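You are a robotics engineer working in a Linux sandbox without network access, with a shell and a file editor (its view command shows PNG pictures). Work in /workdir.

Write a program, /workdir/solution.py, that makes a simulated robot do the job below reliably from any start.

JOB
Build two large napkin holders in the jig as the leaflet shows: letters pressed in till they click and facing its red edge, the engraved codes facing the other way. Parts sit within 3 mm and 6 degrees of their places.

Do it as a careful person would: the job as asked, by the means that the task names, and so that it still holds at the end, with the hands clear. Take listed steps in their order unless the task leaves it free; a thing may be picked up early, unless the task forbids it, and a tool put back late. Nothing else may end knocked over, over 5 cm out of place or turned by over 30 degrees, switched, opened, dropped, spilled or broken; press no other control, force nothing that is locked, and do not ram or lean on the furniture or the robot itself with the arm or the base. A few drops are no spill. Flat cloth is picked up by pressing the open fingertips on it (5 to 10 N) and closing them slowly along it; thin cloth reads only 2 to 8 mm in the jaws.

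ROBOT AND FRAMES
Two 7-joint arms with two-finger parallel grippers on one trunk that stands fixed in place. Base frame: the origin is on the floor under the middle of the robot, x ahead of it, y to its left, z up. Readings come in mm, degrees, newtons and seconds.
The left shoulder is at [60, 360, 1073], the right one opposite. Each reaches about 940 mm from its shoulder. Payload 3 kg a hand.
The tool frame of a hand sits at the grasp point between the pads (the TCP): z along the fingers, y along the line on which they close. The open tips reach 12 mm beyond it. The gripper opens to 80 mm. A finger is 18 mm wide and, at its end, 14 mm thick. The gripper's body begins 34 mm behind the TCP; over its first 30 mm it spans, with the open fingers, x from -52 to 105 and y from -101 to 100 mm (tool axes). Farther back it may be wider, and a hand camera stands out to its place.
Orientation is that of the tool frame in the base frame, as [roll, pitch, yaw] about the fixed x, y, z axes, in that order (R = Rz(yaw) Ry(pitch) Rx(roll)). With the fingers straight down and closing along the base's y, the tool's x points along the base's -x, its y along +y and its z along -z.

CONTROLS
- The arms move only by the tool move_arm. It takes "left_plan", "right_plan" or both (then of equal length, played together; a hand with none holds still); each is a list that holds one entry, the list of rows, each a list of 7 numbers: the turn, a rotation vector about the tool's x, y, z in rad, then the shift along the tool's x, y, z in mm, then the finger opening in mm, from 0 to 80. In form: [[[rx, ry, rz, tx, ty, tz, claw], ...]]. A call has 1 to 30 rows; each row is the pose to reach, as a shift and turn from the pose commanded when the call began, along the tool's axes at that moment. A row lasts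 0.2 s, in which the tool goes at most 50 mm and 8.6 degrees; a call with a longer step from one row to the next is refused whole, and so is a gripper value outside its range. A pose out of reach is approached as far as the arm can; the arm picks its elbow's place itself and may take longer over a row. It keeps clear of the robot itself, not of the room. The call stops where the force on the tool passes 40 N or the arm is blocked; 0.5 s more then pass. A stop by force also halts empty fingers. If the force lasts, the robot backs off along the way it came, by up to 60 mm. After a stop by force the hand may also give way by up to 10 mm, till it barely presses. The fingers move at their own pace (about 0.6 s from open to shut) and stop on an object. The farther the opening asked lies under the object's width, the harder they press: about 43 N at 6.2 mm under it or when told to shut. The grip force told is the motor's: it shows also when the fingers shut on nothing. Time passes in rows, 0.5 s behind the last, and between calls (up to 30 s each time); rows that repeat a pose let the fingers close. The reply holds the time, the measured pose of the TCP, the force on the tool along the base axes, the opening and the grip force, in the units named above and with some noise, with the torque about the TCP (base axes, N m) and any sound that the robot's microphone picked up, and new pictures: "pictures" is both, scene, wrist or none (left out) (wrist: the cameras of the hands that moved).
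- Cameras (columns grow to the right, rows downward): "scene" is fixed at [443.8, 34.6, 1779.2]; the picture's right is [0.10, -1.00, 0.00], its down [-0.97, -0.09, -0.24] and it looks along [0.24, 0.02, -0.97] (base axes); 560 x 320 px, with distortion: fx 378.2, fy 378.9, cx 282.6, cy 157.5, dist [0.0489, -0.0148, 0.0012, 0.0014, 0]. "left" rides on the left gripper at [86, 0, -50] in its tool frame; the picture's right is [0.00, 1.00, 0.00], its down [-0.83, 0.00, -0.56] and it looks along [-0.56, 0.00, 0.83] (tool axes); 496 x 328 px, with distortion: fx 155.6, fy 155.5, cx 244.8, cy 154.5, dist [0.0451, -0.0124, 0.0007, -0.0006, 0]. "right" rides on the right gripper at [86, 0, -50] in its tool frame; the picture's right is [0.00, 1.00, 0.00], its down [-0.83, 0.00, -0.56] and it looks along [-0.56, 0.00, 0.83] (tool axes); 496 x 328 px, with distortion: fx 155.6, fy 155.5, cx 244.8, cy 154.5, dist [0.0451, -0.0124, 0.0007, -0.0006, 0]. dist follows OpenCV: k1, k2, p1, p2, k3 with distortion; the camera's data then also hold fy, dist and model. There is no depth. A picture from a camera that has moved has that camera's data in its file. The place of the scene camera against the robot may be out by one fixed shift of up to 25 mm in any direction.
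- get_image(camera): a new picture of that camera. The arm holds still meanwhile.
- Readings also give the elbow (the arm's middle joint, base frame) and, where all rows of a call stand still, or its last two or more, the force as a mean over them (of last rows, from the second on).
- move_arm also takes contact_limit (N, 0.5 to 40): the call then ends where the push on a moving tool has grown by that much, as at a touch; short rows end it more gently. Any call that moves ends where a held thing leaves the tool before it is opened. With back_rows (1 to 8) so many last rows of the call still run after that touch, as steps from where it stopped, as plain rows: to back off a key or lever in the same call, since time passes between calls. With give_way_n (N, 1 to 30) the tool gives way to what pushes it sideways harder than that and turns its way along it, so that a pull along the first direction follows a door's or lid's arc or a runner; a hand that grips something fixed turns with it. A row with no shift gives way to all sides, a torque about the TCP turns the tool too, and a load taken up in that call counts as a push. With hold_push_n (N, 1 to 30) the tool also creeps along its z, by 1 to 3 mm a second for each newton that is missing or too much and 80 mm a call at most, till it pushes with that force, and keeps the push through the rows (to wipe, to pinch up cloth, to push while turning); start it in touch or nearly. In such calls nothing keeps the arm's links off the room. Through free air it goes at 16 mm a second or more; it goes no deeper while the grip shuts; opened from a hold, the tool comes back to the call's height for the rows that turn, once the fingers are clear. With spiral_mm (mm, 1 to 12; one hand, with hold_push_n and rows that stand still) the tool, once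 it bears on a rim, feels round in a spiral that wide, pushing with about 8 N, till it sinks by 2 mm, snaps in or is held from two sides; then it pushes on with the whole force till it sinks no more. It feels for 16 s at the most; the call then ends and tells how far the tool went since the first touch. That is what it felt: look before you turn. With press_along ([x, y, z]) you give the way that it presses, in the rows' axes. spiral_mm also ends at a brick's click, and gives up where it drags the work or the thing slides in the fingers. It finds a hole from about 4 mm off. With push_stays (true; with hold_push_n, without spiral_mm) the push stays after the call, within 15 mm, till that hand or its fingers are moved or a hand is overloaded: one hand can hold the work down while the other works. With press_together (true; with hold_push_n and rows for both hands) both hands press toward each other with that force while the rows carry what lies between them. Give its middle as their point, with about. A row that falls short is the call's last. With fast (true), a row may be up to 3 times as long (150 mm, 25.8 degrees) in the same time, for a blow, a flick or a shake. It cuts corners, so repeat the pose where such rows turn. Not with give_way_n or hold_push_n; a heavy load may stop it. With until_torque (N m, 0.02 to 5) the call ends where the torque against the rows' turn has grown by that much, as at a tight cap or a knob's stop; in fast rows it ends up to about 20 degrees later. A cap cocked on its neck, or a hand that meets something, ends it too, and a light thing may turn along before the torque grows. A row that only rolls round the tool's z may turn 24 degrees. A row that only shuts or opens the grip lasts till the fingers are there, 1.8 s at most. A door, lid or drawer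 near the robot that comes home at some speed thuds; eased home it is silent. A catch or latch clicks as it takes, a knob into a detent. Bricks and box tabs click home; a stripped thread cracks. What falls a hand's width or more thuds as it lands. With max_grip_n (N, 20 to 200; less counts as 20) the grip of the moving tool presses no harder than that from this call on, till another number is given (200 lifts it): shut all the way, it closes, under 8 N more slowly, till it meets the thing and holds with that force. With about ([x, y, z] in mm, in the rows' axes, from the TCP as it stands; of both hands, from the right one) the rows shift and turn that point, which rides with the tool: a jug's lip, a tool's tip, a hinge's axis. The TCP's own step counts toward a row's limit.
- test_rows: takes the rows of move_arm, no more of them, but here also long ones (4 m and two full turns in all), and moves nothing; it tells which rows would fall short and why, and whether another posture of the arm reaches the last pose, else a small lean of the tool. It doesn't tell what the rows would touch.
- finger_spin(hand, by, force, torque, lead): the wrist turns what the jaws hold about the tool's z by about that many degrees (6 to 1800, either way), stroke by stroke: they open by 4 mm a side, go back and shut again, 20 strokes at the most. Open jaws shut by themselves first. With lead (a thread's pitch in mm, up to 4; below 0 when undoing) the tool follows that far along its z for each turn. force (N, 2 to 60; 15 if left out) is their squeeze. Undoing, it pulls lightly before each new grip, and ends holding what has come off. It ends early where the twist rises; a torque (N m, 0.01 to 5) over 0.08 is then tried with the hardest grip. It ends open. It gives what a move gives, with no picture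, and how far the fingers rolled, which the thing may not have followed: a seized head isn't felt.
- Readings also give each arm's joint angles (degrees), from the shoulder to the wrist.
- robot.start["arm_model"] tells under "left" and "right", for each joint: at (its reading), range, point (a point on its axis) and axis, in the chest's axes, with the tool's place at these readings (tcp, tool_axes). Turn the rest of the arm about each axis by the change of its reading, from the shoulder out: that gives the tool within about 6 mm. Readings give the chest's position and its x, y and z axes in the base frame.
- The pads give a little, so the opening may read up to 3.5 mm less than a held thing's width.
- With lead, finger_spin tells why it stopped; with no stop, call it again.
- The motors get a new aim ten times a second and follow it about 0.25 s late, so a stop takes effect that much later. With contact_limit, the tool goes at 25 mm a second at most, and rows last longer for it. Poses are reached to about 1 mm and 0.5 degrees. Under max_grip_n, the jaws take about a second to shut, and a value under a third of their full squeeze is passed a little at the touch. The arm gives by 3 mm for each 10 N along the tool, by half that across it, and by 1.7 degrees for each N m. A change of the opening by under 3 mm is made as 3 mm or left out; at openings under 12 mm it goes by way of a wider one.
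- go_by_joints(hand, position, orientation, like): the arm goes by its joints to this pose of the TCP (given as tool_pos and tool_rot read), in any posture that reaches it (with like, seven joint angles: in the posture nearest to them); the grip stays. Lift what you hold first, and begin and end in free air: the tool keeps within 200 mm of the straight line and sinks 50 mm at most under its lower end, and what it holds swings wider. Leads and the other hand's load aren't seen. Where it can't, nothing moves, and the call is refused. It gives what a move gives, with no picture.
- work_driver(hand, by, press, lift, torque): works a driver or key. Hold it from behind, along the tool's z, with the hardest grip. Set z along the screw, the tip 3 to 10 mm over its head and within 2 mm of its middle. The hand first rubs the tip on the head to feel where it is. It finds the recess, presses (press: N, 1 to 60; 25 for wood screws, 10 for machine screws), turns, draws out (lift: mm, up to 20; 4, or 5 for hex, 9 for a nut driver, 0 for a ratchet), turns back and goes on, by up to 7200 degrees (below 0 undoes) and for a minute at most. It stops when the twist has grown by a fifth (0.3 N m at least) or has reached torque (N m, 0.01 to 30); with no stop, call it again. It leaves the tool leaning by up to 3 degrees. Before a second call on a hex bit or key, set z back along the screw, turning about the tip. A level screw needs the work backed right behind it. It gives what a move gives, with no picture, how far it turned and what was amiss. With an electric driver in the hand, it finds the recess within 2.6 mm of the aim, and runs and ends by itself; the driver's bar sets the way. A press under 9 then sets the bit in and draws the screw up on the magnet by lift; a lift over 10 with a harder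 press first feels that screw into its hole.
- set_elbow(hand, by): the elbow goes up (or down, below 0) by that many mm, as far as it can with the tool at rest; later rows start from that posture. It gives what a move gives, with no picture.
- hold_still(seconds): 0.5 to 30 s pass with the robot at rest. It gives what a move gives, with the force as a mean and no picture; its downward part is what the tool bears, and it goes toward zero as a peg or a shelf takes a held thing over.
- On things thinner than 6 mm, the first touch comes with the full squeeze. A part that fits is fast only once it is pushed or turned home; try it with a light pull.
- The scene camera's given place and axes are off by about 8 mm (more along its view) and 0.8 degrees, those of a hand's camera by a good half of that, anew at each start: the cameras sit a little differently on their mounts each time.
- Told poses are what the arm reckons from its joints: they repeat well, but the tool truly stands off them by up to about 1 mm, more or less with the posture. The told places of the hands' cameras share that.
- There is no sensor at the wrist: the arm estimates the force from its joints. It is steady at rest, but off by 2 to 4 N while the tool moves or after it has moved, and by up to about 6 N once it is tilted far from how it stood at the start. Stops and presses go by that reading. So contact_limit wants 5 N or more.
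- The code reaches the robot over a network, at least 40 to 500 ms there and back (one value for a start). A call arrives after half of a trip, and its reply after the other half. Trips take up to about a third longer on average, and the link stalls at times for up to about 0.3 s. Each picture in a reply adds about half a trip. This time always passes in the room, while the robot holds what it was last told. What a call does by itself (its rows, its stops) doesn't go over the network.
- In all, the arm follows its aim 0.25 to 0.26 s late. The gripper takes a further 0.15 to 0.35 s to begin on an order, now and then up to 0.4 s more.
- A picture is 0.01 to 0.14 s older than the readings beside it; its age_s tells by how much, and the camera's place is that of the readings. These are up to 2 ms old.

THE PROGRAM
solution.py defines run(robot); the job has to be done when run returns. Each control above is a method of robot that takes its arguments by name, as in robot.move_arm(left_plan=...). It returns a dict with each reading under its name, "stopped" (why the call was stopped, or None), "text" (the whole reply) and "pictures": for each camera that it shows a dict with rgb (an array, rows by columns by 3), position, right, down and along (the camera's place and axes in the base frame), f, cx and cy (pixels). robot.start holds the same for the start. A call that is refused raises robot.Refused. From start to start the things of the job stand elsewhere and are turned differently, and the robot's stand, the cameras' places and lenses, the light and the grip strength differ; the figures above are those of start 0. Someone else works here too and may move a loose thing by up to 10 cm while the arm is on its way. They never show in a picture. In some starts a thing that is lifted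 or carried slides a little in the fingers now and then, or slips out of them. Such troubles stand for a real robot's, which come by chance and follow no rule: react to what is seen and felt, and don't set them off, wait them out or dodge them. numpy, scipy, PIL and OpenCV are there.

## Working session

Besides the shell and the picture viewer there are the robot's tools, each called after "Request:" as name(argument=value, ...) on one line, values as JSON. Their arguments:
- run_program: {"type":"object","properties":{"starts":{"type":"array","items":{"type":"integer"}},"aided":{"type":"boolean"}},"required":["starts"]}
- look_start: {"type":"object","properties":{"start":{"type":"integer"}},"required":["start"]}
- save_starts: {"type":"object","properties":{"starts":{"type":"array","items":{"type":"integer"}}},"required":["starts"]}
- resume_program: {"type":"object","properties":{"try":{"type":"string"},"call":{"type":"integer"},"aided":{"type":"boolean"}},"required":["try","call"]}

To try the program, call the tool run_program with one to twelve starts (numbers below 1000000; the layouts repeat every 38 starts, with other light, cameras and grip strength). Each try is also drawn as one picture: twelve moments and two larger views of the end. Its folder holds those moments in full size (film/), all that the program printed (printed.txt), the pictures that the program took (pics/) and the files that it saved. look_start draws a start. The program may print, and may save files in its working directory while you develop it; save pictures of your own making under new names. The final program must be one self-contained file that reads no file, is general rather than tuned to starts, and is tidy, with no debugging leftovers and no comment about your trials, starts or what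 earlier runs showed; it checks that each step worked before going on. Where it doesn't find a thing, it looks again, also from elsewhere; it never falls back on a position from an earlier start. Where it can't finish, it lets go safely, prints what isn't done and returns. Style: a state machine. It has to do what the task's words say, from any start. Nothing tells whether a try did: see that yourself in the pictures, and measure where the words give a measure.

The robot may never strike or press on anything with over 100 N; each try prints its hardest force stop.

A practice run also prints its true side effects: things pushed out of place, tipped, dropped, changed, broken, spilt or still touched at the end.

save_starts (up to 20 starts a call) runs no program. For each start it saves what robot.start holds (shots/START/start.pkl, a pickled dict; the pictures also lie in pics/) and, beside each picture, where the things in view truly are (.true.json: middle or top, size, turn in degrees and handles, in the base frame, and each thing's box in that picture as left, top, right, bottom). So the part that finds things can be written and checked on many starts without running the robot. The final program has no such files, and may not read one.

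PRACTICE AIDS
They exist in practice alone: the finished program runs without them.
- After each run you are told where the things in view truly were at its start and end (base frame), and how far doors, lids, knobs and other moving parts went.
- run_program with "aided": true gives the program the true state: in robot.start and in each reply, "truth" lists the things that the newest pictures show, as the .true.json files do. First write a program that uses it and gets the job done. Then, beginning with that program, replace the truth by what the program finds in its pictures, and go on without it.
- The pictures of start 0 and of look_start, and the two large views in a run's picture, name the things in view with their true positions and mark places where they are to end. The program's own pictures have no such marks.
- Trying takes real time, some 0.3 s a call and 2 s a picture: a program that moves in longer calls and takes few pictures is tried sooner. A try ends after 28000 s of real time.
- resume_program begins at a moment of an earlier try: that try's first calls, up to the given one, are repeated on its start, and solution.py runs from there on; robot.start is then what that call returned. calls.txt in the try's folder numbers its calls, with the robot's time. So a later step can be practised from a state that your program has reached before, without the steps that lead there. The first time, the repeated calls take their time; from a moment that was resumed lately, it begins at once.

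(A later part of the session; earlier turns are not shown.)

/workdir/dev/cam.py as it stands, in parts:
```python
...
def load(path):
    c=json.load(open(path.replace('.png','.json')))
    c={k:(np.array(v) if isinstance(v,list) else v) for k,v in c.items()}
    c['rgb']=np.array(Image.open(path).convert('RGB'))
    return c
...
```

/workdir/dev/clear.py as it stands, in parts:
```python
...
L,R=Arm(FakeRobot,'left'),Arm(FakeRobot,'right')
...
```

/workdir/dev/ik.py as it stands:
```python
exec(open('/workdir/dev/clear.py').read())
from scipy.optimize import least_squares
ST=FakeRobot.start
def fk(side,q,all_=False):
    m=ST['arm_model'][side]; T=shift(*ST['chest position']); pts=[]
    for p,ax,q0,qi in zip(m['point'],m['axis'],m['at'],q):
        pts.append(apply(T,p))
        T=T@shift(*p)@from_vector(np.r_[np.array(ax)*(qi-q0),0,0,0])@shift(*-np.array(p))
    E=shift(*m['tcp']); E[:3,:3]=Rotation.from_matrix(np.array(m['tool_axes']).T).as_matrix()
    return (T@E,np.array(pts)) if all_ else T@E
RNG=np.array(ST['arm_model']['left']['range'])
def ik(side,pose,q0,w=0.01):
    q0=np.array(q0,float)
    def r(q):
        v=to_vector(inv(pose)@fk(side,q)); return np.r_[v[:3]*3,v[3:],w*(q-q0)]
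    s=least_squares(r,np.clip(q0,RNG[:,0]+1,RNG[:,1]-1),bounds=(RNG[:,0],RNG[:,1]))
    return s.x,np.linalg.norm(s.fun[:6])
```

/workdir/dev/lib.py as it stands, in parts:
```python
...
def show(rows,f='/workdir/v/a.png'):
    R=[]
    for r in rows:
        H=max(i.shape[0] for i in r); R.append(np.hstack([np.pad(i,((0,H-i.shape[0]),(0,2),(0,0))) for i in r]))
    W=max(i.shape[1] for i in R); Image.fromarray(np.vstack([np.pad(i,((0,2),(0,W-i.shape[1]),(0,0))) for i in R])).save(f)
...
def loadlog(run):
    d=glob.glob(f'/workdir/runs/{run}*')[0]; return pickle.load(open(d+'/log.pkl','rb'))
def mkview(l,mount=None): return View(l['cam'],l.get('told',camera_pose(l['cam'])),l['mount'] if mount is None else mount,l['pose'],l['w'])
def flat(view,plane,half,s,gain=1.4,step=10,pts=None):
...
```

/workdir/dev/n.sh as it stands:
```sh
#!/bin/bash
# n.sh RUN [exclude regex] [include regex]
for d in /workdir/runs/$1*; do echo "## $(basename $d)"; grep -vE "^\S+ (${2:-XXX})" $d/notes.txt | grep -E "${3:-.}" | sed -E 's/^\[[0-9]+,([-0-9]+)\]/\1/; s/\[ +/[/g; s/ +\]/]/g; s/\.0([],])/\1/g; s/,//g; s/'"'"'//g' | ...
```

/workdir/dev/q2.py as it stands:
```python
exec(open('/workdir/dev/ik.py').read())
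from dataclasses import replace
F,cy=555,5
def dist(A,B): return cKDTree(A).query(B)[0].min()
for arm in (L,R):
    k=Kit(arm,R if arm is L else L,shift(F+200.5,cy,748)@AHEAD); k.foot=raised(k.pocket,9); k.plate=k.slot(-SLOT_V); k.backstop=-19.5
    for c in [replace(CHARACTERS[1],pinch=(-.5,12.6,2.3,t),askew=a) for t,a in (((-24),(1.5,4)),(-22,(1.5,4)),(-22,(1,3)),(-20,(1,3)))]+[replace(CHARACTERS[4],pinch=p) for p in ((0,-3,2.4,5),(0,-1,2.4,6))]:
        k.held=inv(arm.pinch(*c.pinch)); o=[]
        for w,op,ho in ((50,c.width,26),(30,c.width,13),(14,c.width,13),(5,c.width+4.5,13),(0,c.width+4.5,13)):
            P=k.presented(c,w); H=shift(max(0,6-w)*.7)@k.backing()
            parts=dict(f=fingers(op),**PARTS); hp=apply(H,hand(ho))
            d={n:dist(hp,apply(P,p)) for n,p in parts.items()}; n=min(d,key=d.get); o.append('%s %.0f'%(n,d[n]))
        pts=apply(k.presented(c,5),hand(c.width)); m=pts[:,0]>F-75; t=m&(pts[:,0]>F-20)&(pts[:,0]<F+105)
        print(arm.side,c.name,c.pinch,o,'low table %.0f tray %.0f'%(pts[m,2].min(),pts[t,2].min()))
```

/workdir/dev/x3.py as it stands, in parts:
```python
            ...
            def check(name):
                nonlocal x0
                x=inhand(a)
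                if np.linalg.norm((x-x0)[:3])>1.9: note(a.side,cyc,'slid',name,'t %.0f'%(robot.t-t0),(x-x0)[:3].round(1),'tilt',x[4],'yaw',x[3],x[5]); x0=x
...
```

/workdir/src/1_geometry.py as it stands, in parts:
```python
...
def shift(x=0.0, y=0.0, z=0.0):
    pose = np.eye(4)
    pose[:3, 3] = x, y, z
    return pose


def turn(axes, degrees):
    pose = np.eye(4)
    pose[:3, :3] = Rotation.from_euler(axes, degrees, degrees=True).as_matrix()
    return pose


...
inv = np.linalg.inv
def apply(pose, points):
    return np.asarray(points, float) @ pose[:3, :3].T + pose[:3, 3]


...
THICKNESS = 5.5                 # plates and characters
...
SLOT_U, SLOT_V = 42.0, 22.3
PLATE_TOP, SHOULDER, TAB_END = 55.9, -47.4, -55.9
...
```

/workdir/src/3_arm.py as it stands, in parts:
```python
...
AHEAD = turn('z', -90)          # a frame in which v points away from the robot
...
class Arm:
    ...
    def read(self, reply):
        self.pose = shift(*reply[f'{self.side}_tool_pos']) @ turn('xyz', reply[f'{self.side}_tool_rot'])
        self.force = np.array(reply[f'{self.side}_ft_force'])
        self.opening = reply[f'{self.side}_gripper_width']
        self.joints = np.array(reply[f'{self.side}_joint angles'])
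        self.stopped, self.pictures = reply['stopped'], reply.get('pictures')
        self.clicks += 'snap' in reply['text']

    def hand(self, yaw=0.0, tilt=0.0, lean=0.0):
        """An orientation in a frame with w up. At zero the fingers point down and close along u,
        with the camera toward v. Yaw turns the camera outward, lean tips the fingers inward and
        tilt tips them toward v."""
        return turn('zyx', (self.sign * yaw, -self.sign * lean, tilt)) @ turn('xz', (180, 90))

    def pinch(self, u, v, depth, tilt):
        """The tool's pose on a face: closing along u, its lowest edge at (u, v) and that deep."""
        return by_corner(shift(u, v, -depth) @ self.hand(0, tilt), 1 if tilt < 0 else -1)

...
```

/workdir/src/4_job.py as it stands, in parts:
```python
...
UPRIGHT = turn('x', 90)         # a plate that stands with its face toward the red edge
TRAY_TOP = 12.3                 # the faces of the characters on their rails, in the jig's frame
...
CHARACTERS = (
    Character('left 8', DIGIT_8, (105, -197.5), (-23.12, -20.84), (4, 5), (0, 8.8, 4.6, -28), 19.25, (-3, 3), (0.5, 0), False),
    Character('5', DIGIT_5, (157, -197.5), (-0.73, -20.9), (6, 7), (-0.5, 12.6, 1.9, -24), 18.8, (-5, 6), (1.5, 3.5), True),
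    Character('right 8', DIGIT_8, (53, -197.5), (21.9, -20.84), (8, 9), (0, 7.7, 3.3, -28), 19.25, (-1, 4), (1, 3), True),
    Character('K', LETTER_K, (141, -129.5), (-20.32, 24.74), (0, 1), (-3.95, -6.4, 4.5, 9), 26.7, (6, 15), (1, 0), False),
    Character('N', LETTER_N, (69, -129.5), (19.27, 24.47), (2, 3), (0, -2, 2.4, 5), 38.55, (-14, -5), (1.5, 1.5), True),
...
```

View /workdir/v/a.png

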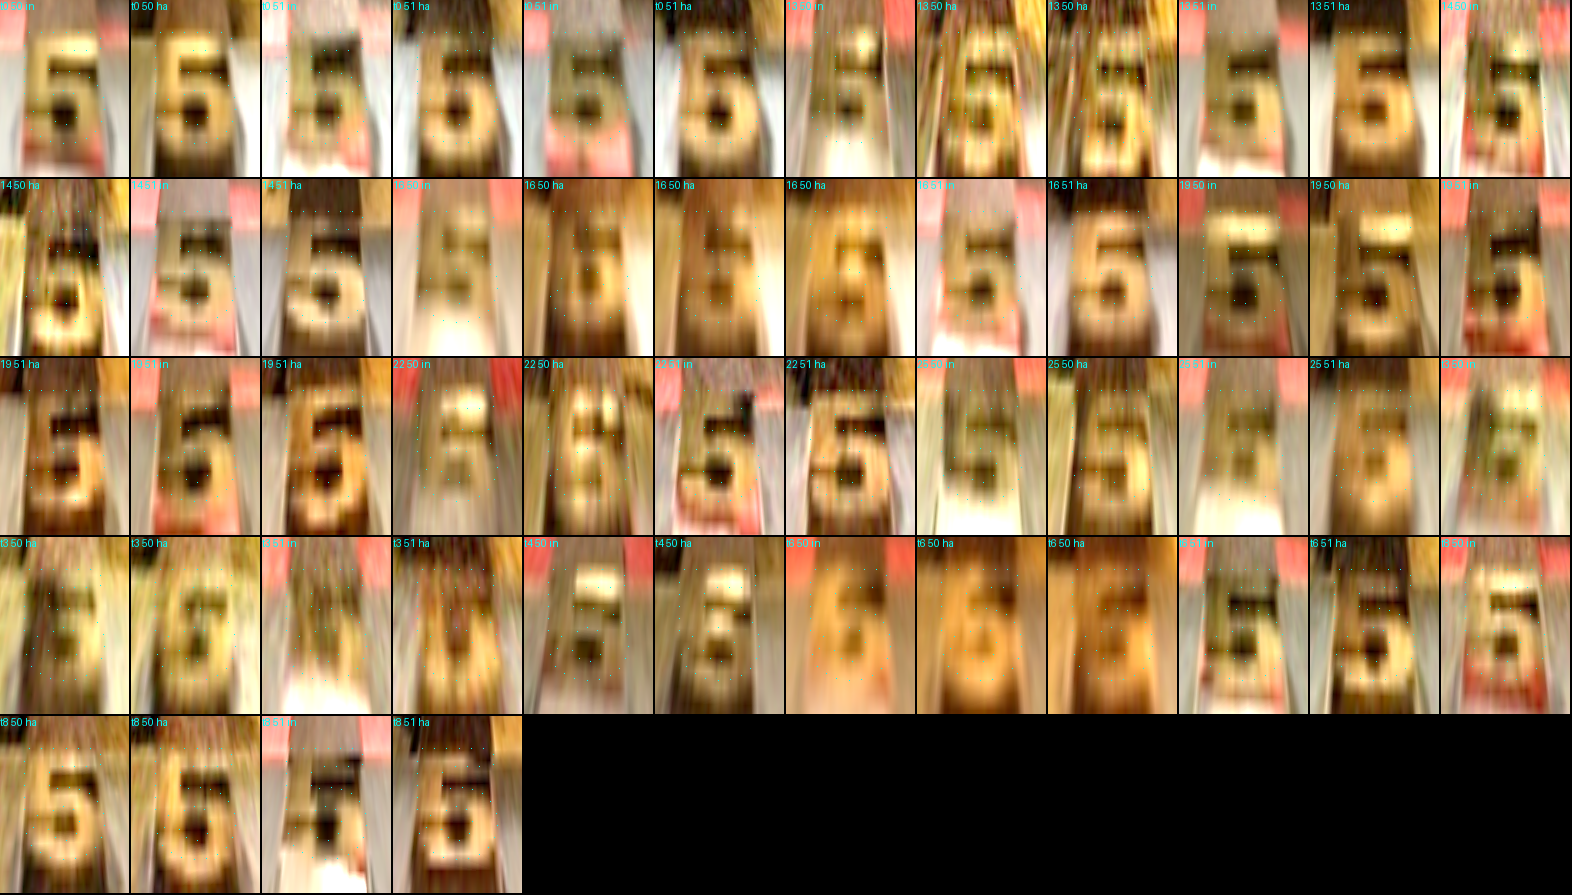

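```bash
cd /workdir && cat > dev/q5.py <<'E'
exec(open('/workdir/dev/ik.py').read())
np.set_printoptions(precision=0,suppress=True,linewidth=200)
print(RNG.T)
for F,cy in [(505,105),(505,-95),(555,105),(605,55),(605,-95),(655,55),(655,-45),(655,-55),(605,-105)]:
    jig=shift(F+200.5,cy,748)@AHEAD; arm=L; out=-1
    plate=jig@shift(out*315,-110.5-THICKNESS/2,56)@UPRIGHT
    plate=plate@shift(0,0,-THICKNESS)@turn('y',180)
    s=''
    for lean in (35,):
      in_hand=shift(out*48,PLATE_TOP-8,-THICKNESS/2)@inv(UPRIGHT)@arm.hand(90,0,lean)
      for q7 in (110,-200):
        q,e=ik('left',plate@in_hand,(0,30,0,110,0,50,q7),0.003); s+=f' | {q} {e:.1f}'
      slot=jig@shift(out*95,SLOT_V-THICKNESS/2,9-SHOULDER)@UPRIGHT
      q,e=ik('left',slot@in_hand,(20,40,0,80,30,50,-80),0.003); s+=f' || {q} {e:.1f}'
    print(F,cy,s)
E
python3 dev/q5.py; python3 - <<'E'
import pickle,numpy as np
np.set_printoptions(precision=0,suppress=True,linewidth=200)
for r in ('6','22'):
  L=pickle.load(open(f'/workdir/runs/067_start{r}/log.pkl','rb'))
  for l in L[-10:]: print(l['side'],l['pose'][:3,3],l['q'])
E
W=170 dev/n.sh 067_start6 XX . | awk '/== engraved0/,/XXX/'
```

```text
[[-164.  -99. -164.    6. -164.  -33. -209.]
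 [ 164.   99.  164.  174.  164.  179.  119.]]
505 105  | [ 49.  30. -43. 127. -24.  39. 119.] 0.0 | [ -58.   60.   75.  122.  -90.   93. -209.] 6.3 || [  -1.   40.    4.   97.   43.   51. -118.] 0.0
505 -95  | [ 71.  42. -47. 112.  -2.  55. 119.] 0.0 | [  -5.   38.   38.  108.  -54.   75. -209.] 0.0 || [  13.   46.    9.   88.   41.   42. -102.] 0.0
555 105  | [ 36.  33. -32. 116. -27.  44. 119.] 0.0 | [ -51.   60.   70.  113.  -90.   91. -209.] 17.5 || [  -1.   48.    4.   82.   39.   56. -113.] 0.0
605 55  | [ 32.  39. -24. 102. -25.  52. 119.] 0.0 | [ -39.   64.   68.  100.  -90.   93. -209.] 22.8 || [   2.   60.    5.   62.   35.   61. -104.] 0.0
605 -95  | [ 49.  49. -32.  88.  -9.  63. 119.] 0.0 | [ -21.   74.   72.   84.  -90.  104. -209.] 9.1 || [ 13.  69.   6.  47.  33.  59. -91.] 0.0
655 55  | [ 21.  45. -13.  88. -29.  59. 119.] 0.0 | [ -32.   64.   62.   91.  -90.   90. -209.] 37.3 || [ -5.  82.  35.  27.   0.  70. -90.] 8.9
655 -45  | [ 34.  51. -20.  79. -19.  66. 119.] 0.0 | [ -22.   70.   66.   81.  -90.   97. -209.] 29.4 || [  3.  83.  35.  27.  -0.  63. -84.] 17.5
655 -55  | [ 35.  52. -21.  77. -18.  66. 119.] 0.0 | [ -21.   71.   66.   80.  -90.   97. -209.] 28.9 || [  3.  83.  35.  27.  -0.  63. -83.] 18.8
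605 -105  | [ 50.  50. -32.  86.  -8.  64. 119.] 0.0 | [ -19.   74.   72.   83.  -90.  105. -209.] 8.8 || [ 14.  70.   6.  44.  32.  60. -89.] 0.0
left [644. 295. 890.] [  45.   29.  -45.  138.  -34.  -24. -133.]
left [658. 245. 906.] [  16.   19.  -10.  131.  -39.    1. -133.]
left [864.  98. 898.] [ 18.  68. -14.  42.  52.  64. -99.]
right [703.  -7. 846.] [  26.   42.    2.   97. -151.   22.  -14.]
right [703.  -7. 846.] [  26.   42.    3.   97. -151.   22.  -14.]
right [ 643. -384.  890.] [ -24.   24.   26.  141.   18.  -24. -203.]
right [ 658. -335.  906.] [  15.   18.   -9.  135.   24.   -3. -196.]
right [ 869. -188.  899.] [  18.   72.  -34.   40.   69.   77. -104.]
left [702. -84. 846.] [  32.   49.    3.   86. -134.   21.  -30.]
left [702. -83. 846.] [  32.   49.    3.   86. -134.   21.  -30.]
left [544. 395. 890.] [   6.   14.  -15.  159.  -14.  -33. -172.]
left [559. 345. 906.] [  16.    7.  -15.  155.   -5.  -11. -173.]
left [778. 199. 901.] [  34.   52.  -42.   80.   72.   75. -118.]
right [604.  95. 846.] [  36.   38.    6.  105. -134.   32.  -24.]
right [604.  95. 846.] [  36.   38.    6.  105. -134.   32.  -24.]
right [ 543. -284.  890.] [ -38.   11.   41.  140. -140.   11.  -42.]
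right [ 558. -234.  906.] [-26.  10.  32. 141. -87.   7. -91.]
right [777. -87. 898.] [  32.   51.  -26.   75.   63.   64. -107.]
left [603.  17. 845.] [  32.   30.    2.  119. -151.   33.   -9.]
left [602.  17. 846.] [  32.   30.    2.  119. -151.   33.   -9.]
122 == engraved0
124 engraved [-0.06 0.72 -0.53 0.43 0.12 -0.09] 0.71
124 gripped [0.19 0.42 0.38 0.02 -0.13 0.01]
126 front [-0.91 0.6 2.1 3.8 -0.08 -0.33] 0.74 rear [-0.3 0.02 -0.28 0.13 -0.03 0.43] 0.60
126 insert 0.00 0.00 [0.39 2.24 6.64 7.75 -0.01 0.51] [-1. -1. 8.6]
127 front [-0.8 0.68 3.36 3.71 0.22 -0.22] 0.75 rear [-1.07 0.6 -0.19 -0.26 -0.01 0.17] 0.80
127 == engraved1
129 engraved [-0.42 -0.02 -1.53 0.23 -0.02 -0.1] 0.64
129 gripped [-0.08 0.13 0.09 0.23 0.07 -0.1]
131 front [0.37 1.3 0.39 -1.08 0.56 -0.15] 0.83 rear [0.07 -0. -0. 0. -0. 0.4] 0.38
131 insert 0.00 0.00 [0.21 -0.37 5.05 5.05 -0.07 -0.02] [-0.8 -0.7 4.8]
132 front [0.07 0.98 0.46 -1.39 0.42 -0.19] 0.82 rear [-0.09 -0.81 -0.31 -0.54 -0.03 -0.37] 0.83
```

```bash
cd /workdir && cat > dev/f2.py <<'E'
exec(open('/workdir/dev/clear.py').read())
Lg=loadlog('067_start22'); C=pickle.load(open('/workdir/runs/067_start22/check.pkl','rb'))
jig=C['l1'][1][0]['kit']['jig']
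# candidates: views that look down on the empty left tray
for i,l in enumerate(Lg[84:92],84): print(i,l['side'],l['pose'][:3,3],l['pose'][:3,2])
v=mkview(Lg[88]); v2=mkview(Lg[89])
show([[flat(mkview(Lg[i]),jig@shift(-105,-160,6.5),(100,80),3.6,1.1) for i in (79,80)]])
E
python3 dev/f2.py
```

```text
84 left [712.  132.8 836.3] [1.   0.03 0.08]
85 left [649.4 165.  837.2] [0.99 0.07 0.1 ]
86 right [489.7 -48.8 818.6] [-0.47  0.   -0.88]
87 right [533.4 -49.5 818.9] [-0.47  0.   -0.88]
88 right [649.7 -16.5 792. ] [ 0.88 -0.   -0.48]
89 right [669.3 -16.8 790.8] [ 0.88  0.01 -0.47]
90 right [688.  -16.4 790.4] [ 0.89  0.01 -0.46]
91 right [706.2 -16.2 791.8] [ 0.88  0.01 -0.47]
```

View /workdir/v/a.png

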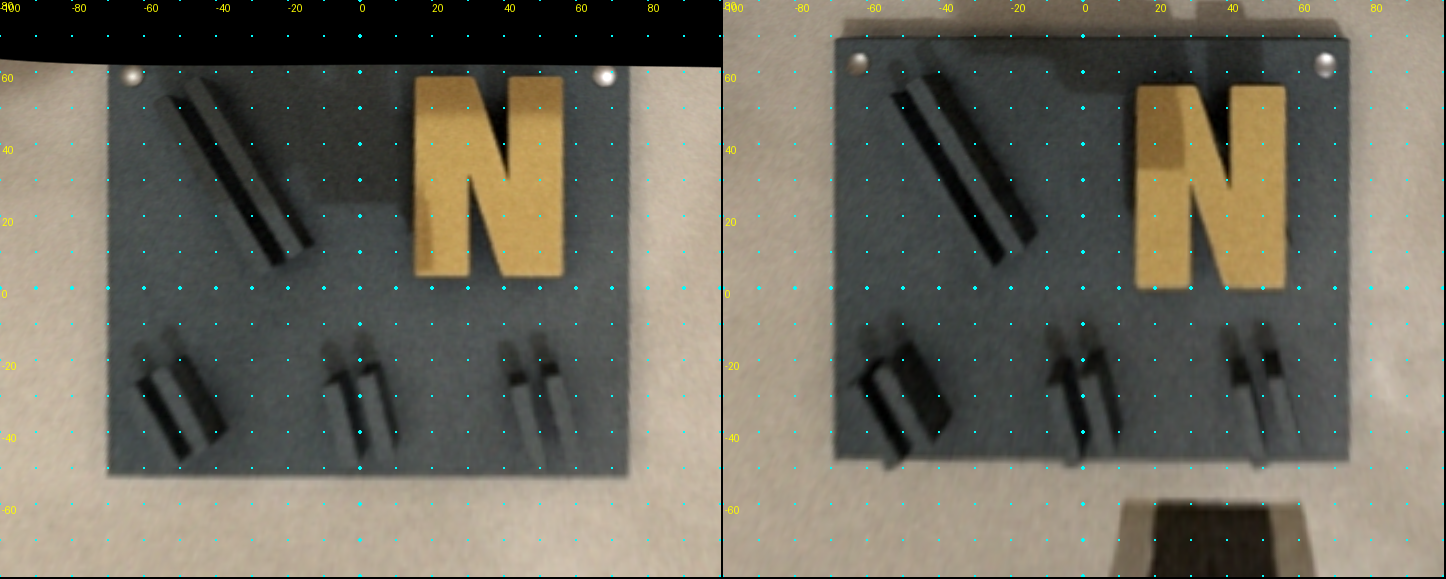

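```bash
cd /workdir && cat > dev/q6.py <<'E'
exec(open('/workdir/dev/clear.py').read())
F,cy=555,5; jig=shift(F+200.5,cy,748)@AHEAD
for c in CHARACTERS[3:]:
  for v,t in ((c.pinch[1],c.pinch[3]),(-6.4,5),(-2,9),(-6,5),(-9,5)):
    place=jig@shift(c.tray[0],c.tray[1],TRAY_TOP); p=place@R.pinch(c.pinch[0],v,c.pinch[2],t)
    pts=apply(inv(jig)@p,hand(40)); m=pts[:,2]<113
    q=apply(inv(jig)@p,[(105,0,-64),(111,0,-70)])
    print(c.name,v,t,'gap to plate face',round(-25.05-pts[m,1].max(),1),q[:,1:]+(25.05,0))
E
python3 dev/q6.py; for s in 0 22 25 8 6; do W=110 dev/n.sh 067_start$s XX 'touch|grip|==' | awk '/== [KN]/{n=$3;next} /==/{n=""} n{print n,$0}' | paste - - ; done; grep -n "CAM\|camera" dev/q2.py dev/q3.py | head
```

```text
K -6.4 9 gap to plate face 5.2 [[-10.14 100.7 ]
 [ -5.16 107.56]]
K -6.4 5 gap to plate face -1.5 [[-3.91 93.45]
 [ 1.55 99.95]]
K -2 9 gap to plate face 0.8 [[ -5.74 100.7 ]
 [ -0.76 107.56]]
K -6 5 gap to plate face -1.9 [[-3.51 93.45]
 [ 1.95 99.95]]
K -9 5 gap to plate face 1.1 [[-6.51 93.45]
 [-1.05 99.95]]
N -2 5 gap to plate face -5.9 [[  0.49  95.55]
 [  5.95 102.05]]
N -6.4 5 gap to plate face -1.5 [[ -3.91  95.55]
 [  1.55 102.05]]
N -2 9 gap to plate face 0.8 [[ -5.74 102.8 ]
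 [ -0.76 109.66]]
N -6 5 gap to plate face -1.9 [[ -3.51  95.55]
 [  1.95 102.05]]
N -9 5 gap to plate face 1.1 [[ -6.51  95.55]
 [ -1.05 102.05]]
K0 74 touch 0.69 [-3.1 0.5 7.2]	K0 74 grip [0. 0.1 0.18 0.07 0.12 0.09] 25.50 19.40
N0 80 touch -0.22 [-1.7 -0.4 4.6]	N0 80 grip [0.1 -0.1 -0.07 -0.15 -0.27 -0.1] 37.40 18.90
K1 128 touch 0.62 [-3.1 -1.8 6.5]	K1 128 grip [-0. 0.2 -0. -0.25 0.18 -0.11] 25.50 18.70
N1 134 touch 0.07 [-2.9 -2.2 4.6]	N1 134 grip [-0.2 0. 0.16 0.34 -0. 0.11] 37.40 19.30
K0 74 touch -0.39 [-1.5 1.6 5.8]	K0 74 grip [-0. -0.1 0.08 0.37 0.13 0.11] 25.60 19.10
N0 80 touch -0.51 [-2.4 0.7 6.7]	N0 80 grip [-0.1 0.1 -0.06 0.1 0.01 0.1] 37.40 16.80
K1 108 touch 0.30 [1.2 -0.8 5.7]	K1 108 grip [-0.1 0. 0.12 -0.27 -0.05 0.] 25.60 18.40
N1 114 touch -0.06 [-1.2 -0.4 4.7]	N1 114 grip [-0.2 0. 0. -0.16 0. -0.08] 37.40 18.30
K0 74 touch -0.40 [-2.8 0.5 5.5]	K0 74 grip [0. 0.1 0.19 -0.09 -0.11 -0.01] 25.70 17.60
N0 80 touch 0.01 [-0.7 1.9 4.2]	N0 80 grip [0.1 -0.1 -0.14 0.15 -0.17 0.5] 37.30 19.60
K1 109 touch -0.19 [-1.6 2.3 1.9]	K1 109 grip [-0. 0.1 -0.22 -0.14 -0.1 -0.21] 25.70 17.40
N1 115 touch -0.20 [-1.6 0.8 2.6]	N1 115 grip [-0.1 0. 0.03 -0.11 -0.03 0.11] 37.30 19.70
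N1 136 touch -0.13 [-1.3 0.8 3.4]	N1 136 grip [-0.1 0.1 -0.27 -0.34 -0.24 0.11] 37.30 19.70
N1 155 touch -0.59 [1.3 1.2 1.1]	N1 155 grip [-0.1 0.1 -0.22 -0.06 -0.34 0.1] 37.30 20.30
N1 174 touch -0.68 [-0.1 1.2 2.4]	N1 174 grip [-0.3 0.2 -0.23 -0.04 -0.24 -0.09] 37.30 18.10
N1 179 touch -0.63 [-0.8 1.3 2.5]	N1 179 grip [-0.2 0.2 -0.08 -0.11 -0.08 0.01] 37.30 19.60
K0 74 touch -0.31 [-1.1 1.2 4.8]	K0 74 grip [-0.2 0. 0.03 -0.18 0.3 -0.] 25.60 19.10
N0 80 touch -0.67 [-0.9 1. 1.9]	N0 80 grip [0.1 -0. 0.02 -0.07 0.33 0.] 37.30 18.70
K1 105 touch -0.01 [-1. -0.5 4.1]	K1 105 grip [0. -0.1 -0.16 0.25 0.42 0.21] 25.60 18.80
N1 111 touch -0.45 [-1.4 0.4 4.9]	N1 111 grip [-0.2 -0. -0.11 0.16 0.02 -0.28] 37.30 18.60
K0 76 touch -0.31 [-1.9 -1.1 3.4]	K0 76 grip [0.3 -0. 0.09 0.45 -0.08 0.1] 25.60 17.40
N0 82 touch -0.76 [-3.3 0.7 3.1]	N0 82 grip [-0. 0.2 -0.09 -0.24 0.18 0.] 37.20 17.40
K1 111 touch 0.18 [-1.7 -0.3 3.8]	K1 111 grip [0.2 0. -0.17 0.17 -0.17 -0.1] 25.80 17.10
N1 117 touch -0.62 [-1. -1.1 3.5]	N1 117 grip [-0.2 -0.1 -0.06 0.06 0.05 0.01] 37.20 18.50
```

```bash
cd /workdir && cat > dev/f2.py <<'E'
exec(open('/workdir/dev/clear.py').read())
Lg=loadlog('067_start22'); C=pickle.load(open('/workdir/runs/067_start22/check.pkl','rb'))
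jig=C['l1'][1][0]['kit']['jig']; n=len(Lg)
ims=[np.array(Image.fromarray(np.asarray(Lg[i]['cam']['rgb'],np.uint8))) for i in (0,14,17,n-10,n-9,n-8)]
show([ims[:3],ims[3:]],'/workdir/v/b.png')
show([[flat(mkview(Lg[n-9]),jig@shift(-315,-60,46),(110,140),2.3,1.1),flat(mkview(Lg[n-9]),jig@shift(-315,-60,0),(110,140),2.3,1.1),flat(mkview(Lg[0]),jig@shift(-105,-60,0),(110,140),2.3,1.1)]])
E
python3 dev/f2.py
```

```text
(no output)
```

View /workdir/v/b.png

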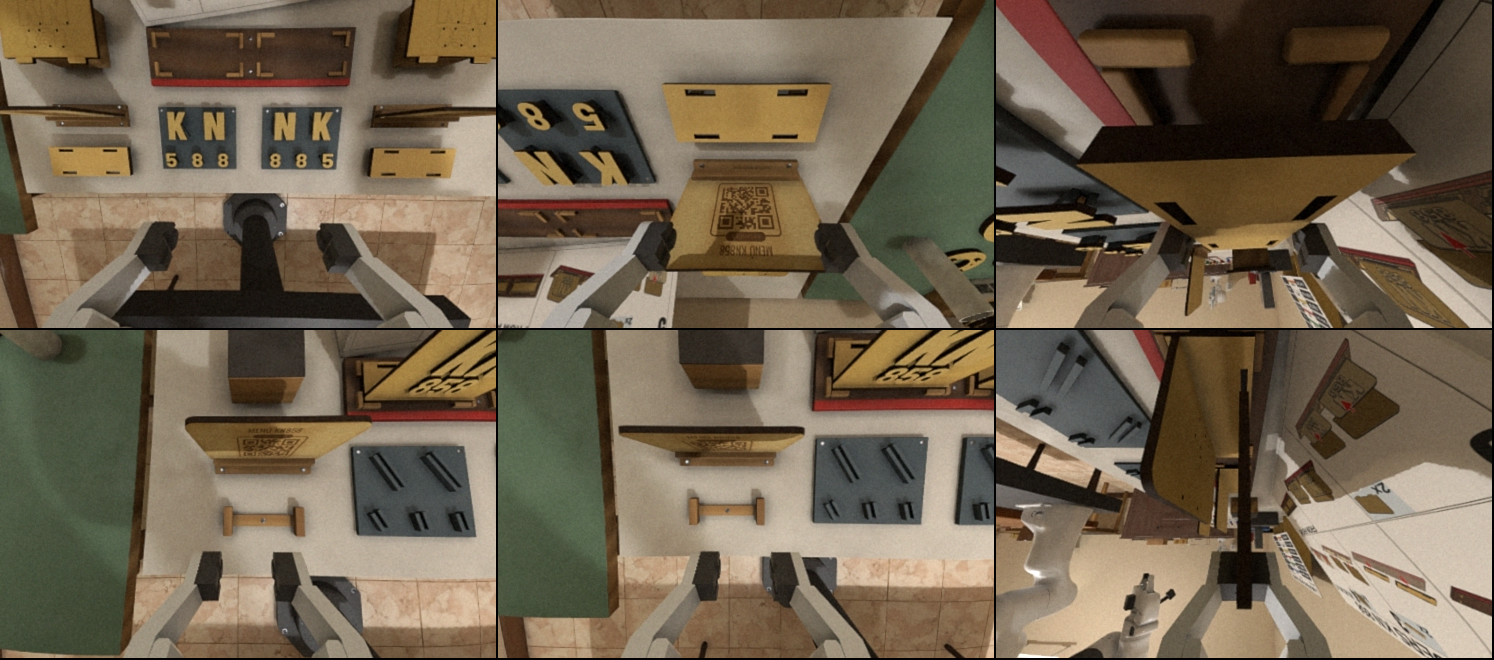

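View /workdir/v/a.png

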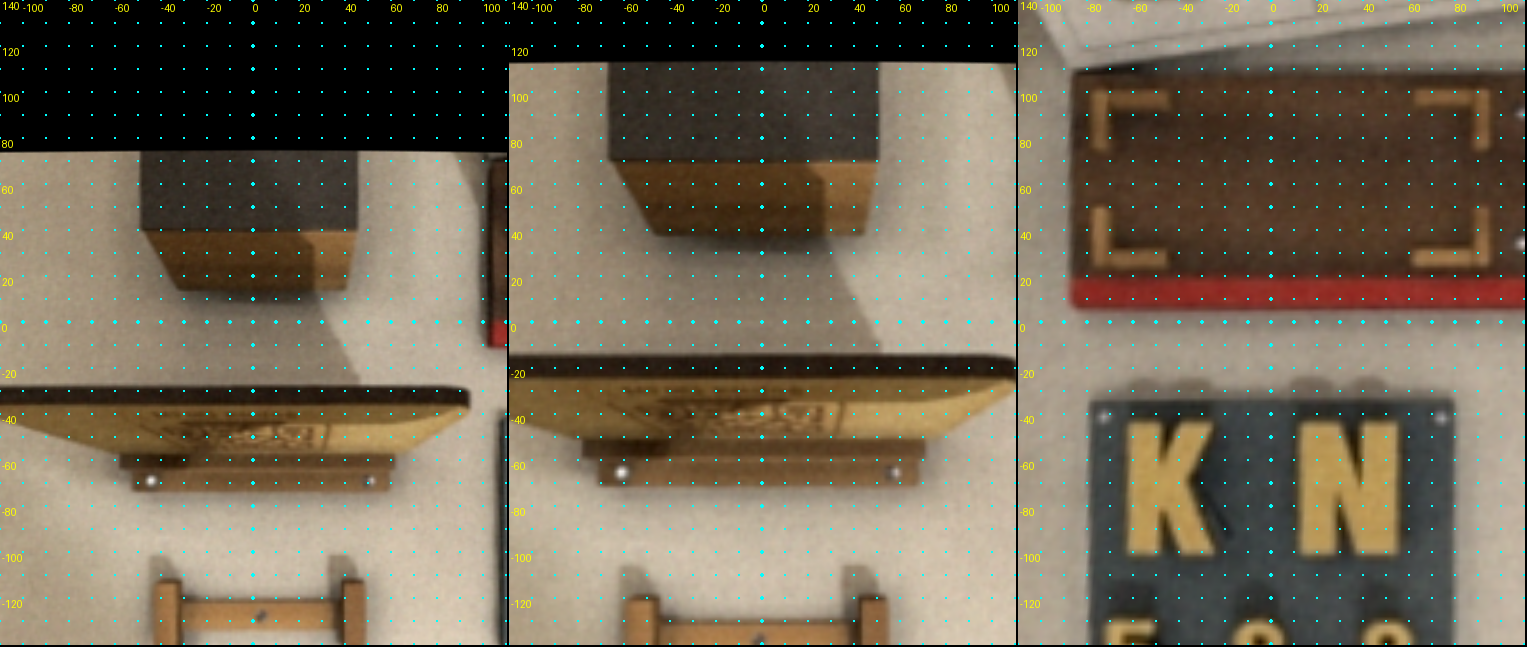

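```bash
cd /workdir; ls; ls src dev; wc -l src/*.py; cat src/1_geometry.py
```

```text
__pycache__
dev
pics
runs
shots
solution.py
src
src_old_0030
start0
v
dev:
all.py
ba.py
base.py
c0.py
c1.py
cam.py
chars_mean.pkl
clear.py
d36.py
dbg.py
e1.py
e10.py
e11.py
e2.py
e3.py
e4.py
e5.py
e6.py
e7.py
e8.py
e9.py
f1.py
f2.py
h1.py
h2.py
ik.py
kin.py
lib.py
log36.pkl
mk.sh
n.sh
p1.py
p2.py
p3.py
p4.py
plate_mean.npy
q1.py
q2.py
q3.py
q4.py
q5.py
q6.py
reach.py
rs.py
s.py
s36.py
scan.py
shapes.py
sheet.py
soft.py
st.py
sum1.py
sum2.py
sum3.py
sum4.py
t1.py
t2.py
trace.py
v1.py
v2.py
x1.py
x2.py
x3.py
x36.npy
x4.py
x5.py
x6.py

src:
1_geometry.py
2_vision.py
3_arm.py
4_job.py
5_chars.py
  161 src/1_geometry.py
  258 src/2_vision.py
  202 src/3_arm.py
  336 src/4_job.py
  225 src/5_chars.py
 1182 total
"""Builds two napkin holders in the jig, each kit with the arm on its side.

Lengths are in mm and angles in degrees. Poses are 4 x 4 matrices. The frame of a part has u to
the right and v upward as one reads it, and w out of its face, in which the origin lies. The
jig's frame has u to the right, v away from the red edge and w up from the pockets' floor.
"""
from dataclasses import dataclass

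import cv2
import numpy as np
from scipy.ndimage import gaussian_filter1d, map_coordinates
from scipy.spatial.distance import cdist
from scipy.spatial.transform import Rotation


# ---------------------------------------------------------------- poses

def shift(x=0.0, y=0.0, z=0.0):
    pose = np.eye(4)
    pose[:3, 3] = x, y, z
    return pose


def turn(axes, degrees):
    pose = np.eye(4)
    pose[:3, :3] = Rotation.from_euler(axes, degrees, degrees=True).as_matrix()
    return pose


def from_vector(vector):
    """The pose of a rotation vector in degrees followed by a shift."""
    pose = shift(*vector[3:6])
    pose[:3, :3] = cv2.Rodrigues(np.radians(vector[:3]))[0]
    return pose


def to_vector(pose):
    return np.r_[Rotation.from_matrix(pose[:3, :3]).as_rotvec(degrees=True), pose[:3, 3]]


inv = np.linalg.inv


def apply(pose, points):
    return np.asarray(points, float) @ pose[:3, :3].T + pose[:3, 3]


def gap(a, b):
    """Distance and angle between two poses."""
    vector = to_vector(inv(a) @ b)
    return np.linalg.norm(vector[3:]), np.linalg.norm(vector[:3])


def raised(pose, by):
    return shift(z=by) @ pose


def at_height(pose, z):
    return raised(pose, z - pose[2, 3])


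def placed(pose, point):
    return shift(*point - pose[:3, 3]) @ pose


def heading(pose):
    return np.degrees(np.arctan2(pose[1, 0], pose[0, 0]))


def levelled(pose):
    return shift(*pose[:3, 3]) @ turn('z', heading(pose))


# ---------------------------------------------------------------- the parts

def box(u, v, width, height):
    """A rectangle, clockwise."""
    return [(u + a * width / 2, v + b * height / 2) for a, b in ((-1, 1), (1, 1), (1, -1), (-1, -1))]


def oval(u, v, half_width, half_height):
    """An ellipse, counter-clockwise."""
    return [(u + half_width * np.cos(a), v + half_height * np.sin(a)) for a in np.arange(12) * np.pi / 6]


def mirrored(half):
    """A clockwise outline from its right half."""
    return list(half) + [(-u, v) for u, v in reversed(half)]


class Shape:
    """A flat face: bright inside its clockwise outlines and dark inside the others.

    `channel` names the colour that it is bright in. With `bright_walls` its sides have that
    colour too, so that only the edges which face away from a camera tell where it is.
    """

    def __init__(self, outlines, step, holes=(), margin=4.0, channel='wood', bright_walls=False):
        self.outlines = [np.array(outline, float) for outline in outlines]
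        self.holes = np.array([(u, v, 0.0) for u, v in holes]).reshape(-1, 3)
        self.half = np.abs(np.vstack(self.outlines)).max(0)
        self.margin, self.channel, self.bright_walls = margin, channel, bright_walls
        points, tangents = [], []
        for outline in self.outlines:
            for a, b in zip(outline, np.roll(outline, -1, 0)):
                length = np.linalg.norm(b - a)
                inset = 0.8 if length > 5 else 0.0
                count = max(1, round((length - 2 * inset) / step))
                for t in inset + (np.arange(count) + 0.5) / count * (length - 2 * inset):
                    points.append([*(a + (b - a) * t / length), 0.0])
                    tangents.append([*((b - a) / length), 0.0])
        self.points, self.tangents = np.array(points), np.array(tangents)

    def template(self, scale, angle):
        """The face as drawn at so many pixels a mm, and the mask of it and its margin."""
        outlines = [o @ turn('z', angle)[:2, :2].T * (scale, -scale) for o in self.outlines]
        half = np.ceil(np.abs(np.vstack(outlines)).max(0) + self.margin * scale).astype(int)
        size = 4 * (2 * half + 1)
        face = np.zeros(size[::-1], np.uint8)
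        cv2.fillPoly(face, [np.round(4 * (o + half) + 1.5).astype(np.int32) for o in outlines], 255)
        face = cv2.resize(face, None, fx=0.25, fy=0.25, interpolation=cv2.INTER_AREA)
        mask = np.zeros_like(face)
        hull = cv2.convexHull(np.round(np.vstack(outlines) + half).astype(np.int32))
        cv2.fillPoly(mask, [hull], 1)
        cv2.polylines(mask, [hull], True, 1, max(1, round(2 * self.margin * scale)))
        return face.astype(np.float32) / 255, mask.astype(np.float32)


THICKNESS = 5.5                 # plates and characters
PIN_LENGTH = 4.5
FOOT_THICKNESS, FOOT_WIDTH = 9.0, 58.0
SLOT_U, SLOT_V = 42.0, 22.3
PLATE_TOP, SHOULDER, TAB_END = 55.9, -47.4, -55.9
POCKET_U, FENCE_HEIGHT = 95.0, 5.0

PLATE_OUTLINE = mirrored([(63, PLATE_TOP), (69, 54.3), (73.4, 49.9), (75, 43.9), (75, SHOULDER),
                          (55.5, SHOULDER), (55.5, TAB_END), (28.5, TAB_END), (28.5, SHOULDER)])
DRILLED = Shape([PLATE_OUTLINE], 3.0, holes=[
    (-35.75, 49.1), (-5.9, 0.25), (1.85, 49.1), (36.8, 0.15), (-26.15, -9.3),
    (-20.15, -32.45), (-8.75, -8.85), (4.2, -31.65), (18.85, -9.3), (24.85, -32.45)])
ENGRAVED = Shape([PLATE_OUTLINE], 3.0)
FOOT = Shape([box(0, 0, 150, FOOT_WIDTH)] + [
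    box(a * SLOT_U, b * SLOT_V, 27.2, 5.6)[::-1] for a in (-1, 1) for b in (-1, 1)], 2.5)
FENCES = Shape([fence for a in (-1, 1) for b in (-1, 1) for fence in (
    box(a * 63.6, b * 33.5, 23.4, 6.4), box(a * 79.7, b * 24.5, 6.2, 24.6))], 2.5, bright_walls=True)
RED_EDGE = Shape([box(0, 0, 378, 11.6)], 4.0, margin=8.0, channel='red')
PIN = Shape([mirrored([(0.5, 2.25), (1.4, 0.6), (1.4, -2.25)])], 0.6, margin=1.5)
LETTER_K = Shape([[(-17.3, 26.2), (-4.9, 26.2), (-4.9, 7.2), (4.1, 26.2), (17.0, 26.2), (5.4, 2.6),
                   (17.3, -26.3), (4.1, -26.3), (-3.0, -8.0), (-4.9, -11.8), (-4.9, -26.3),
                   (-17.3, -26.3)]], 1.2)
LETTER_N = Shape([[(-19.3, 26.2), (-3.8, 26.2), (5.3, -1.5), (5.3, 26.2), (19.3, 26.2), (19.3, -26.2),
                   (3.8, -26.2), (-5.3, 1.5), (-5.3, -26.2), (-19.3, -26.2)]], 1.2)
DIGIT_5 = Shape([[(-10.0, 13.85), (9.0, 13.85), (9.0, 9.3), (-3.75, 9.3), (-3.75, 3.3), (-1.1, 4.0),
                  (1.8, 4.1), (5.3, 3.4), (8.2, 1.2), (9.8, -1.9), (10.1, -4.9), (9.7, -8.0),
                  (7.6, -11.3), (4.3, -13.3), (0.3, -13.9), (-4.0, -13.3), (-7.1, -11.6), (-9.2, -8.9),
                  (-9.8, -6.0), (-4.2, -5.9), (-2.6, -8.2), (0.1, -9.3), (2.8, -8.0), (4.2, -4.8),
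                  (2.9, -1.6), (0.4, -0.5), (-2.2, -1.2), (-4.1, -2.8), (-10.0, -2.8)]], 1.0)
DIGIT_8 = Shape([mirrored([(1.5, 13.85), (4.15, 13.35), (7.4, 11.45), (9.3, 8.7), (9.65, 5.6), (8.9, 3.05),
                           (7.1, 0.7), (9.2, -1.85), (10.2, -5.45), (9.45, -8.9), (7.4, -11.65),
                           (4.3, -13.35), (1.5, -13.85)]),
                 oval(0, 5.9, 3.55, 3.3), oval(0, -5.2, 3.85, 4.05)], 1.0)
```

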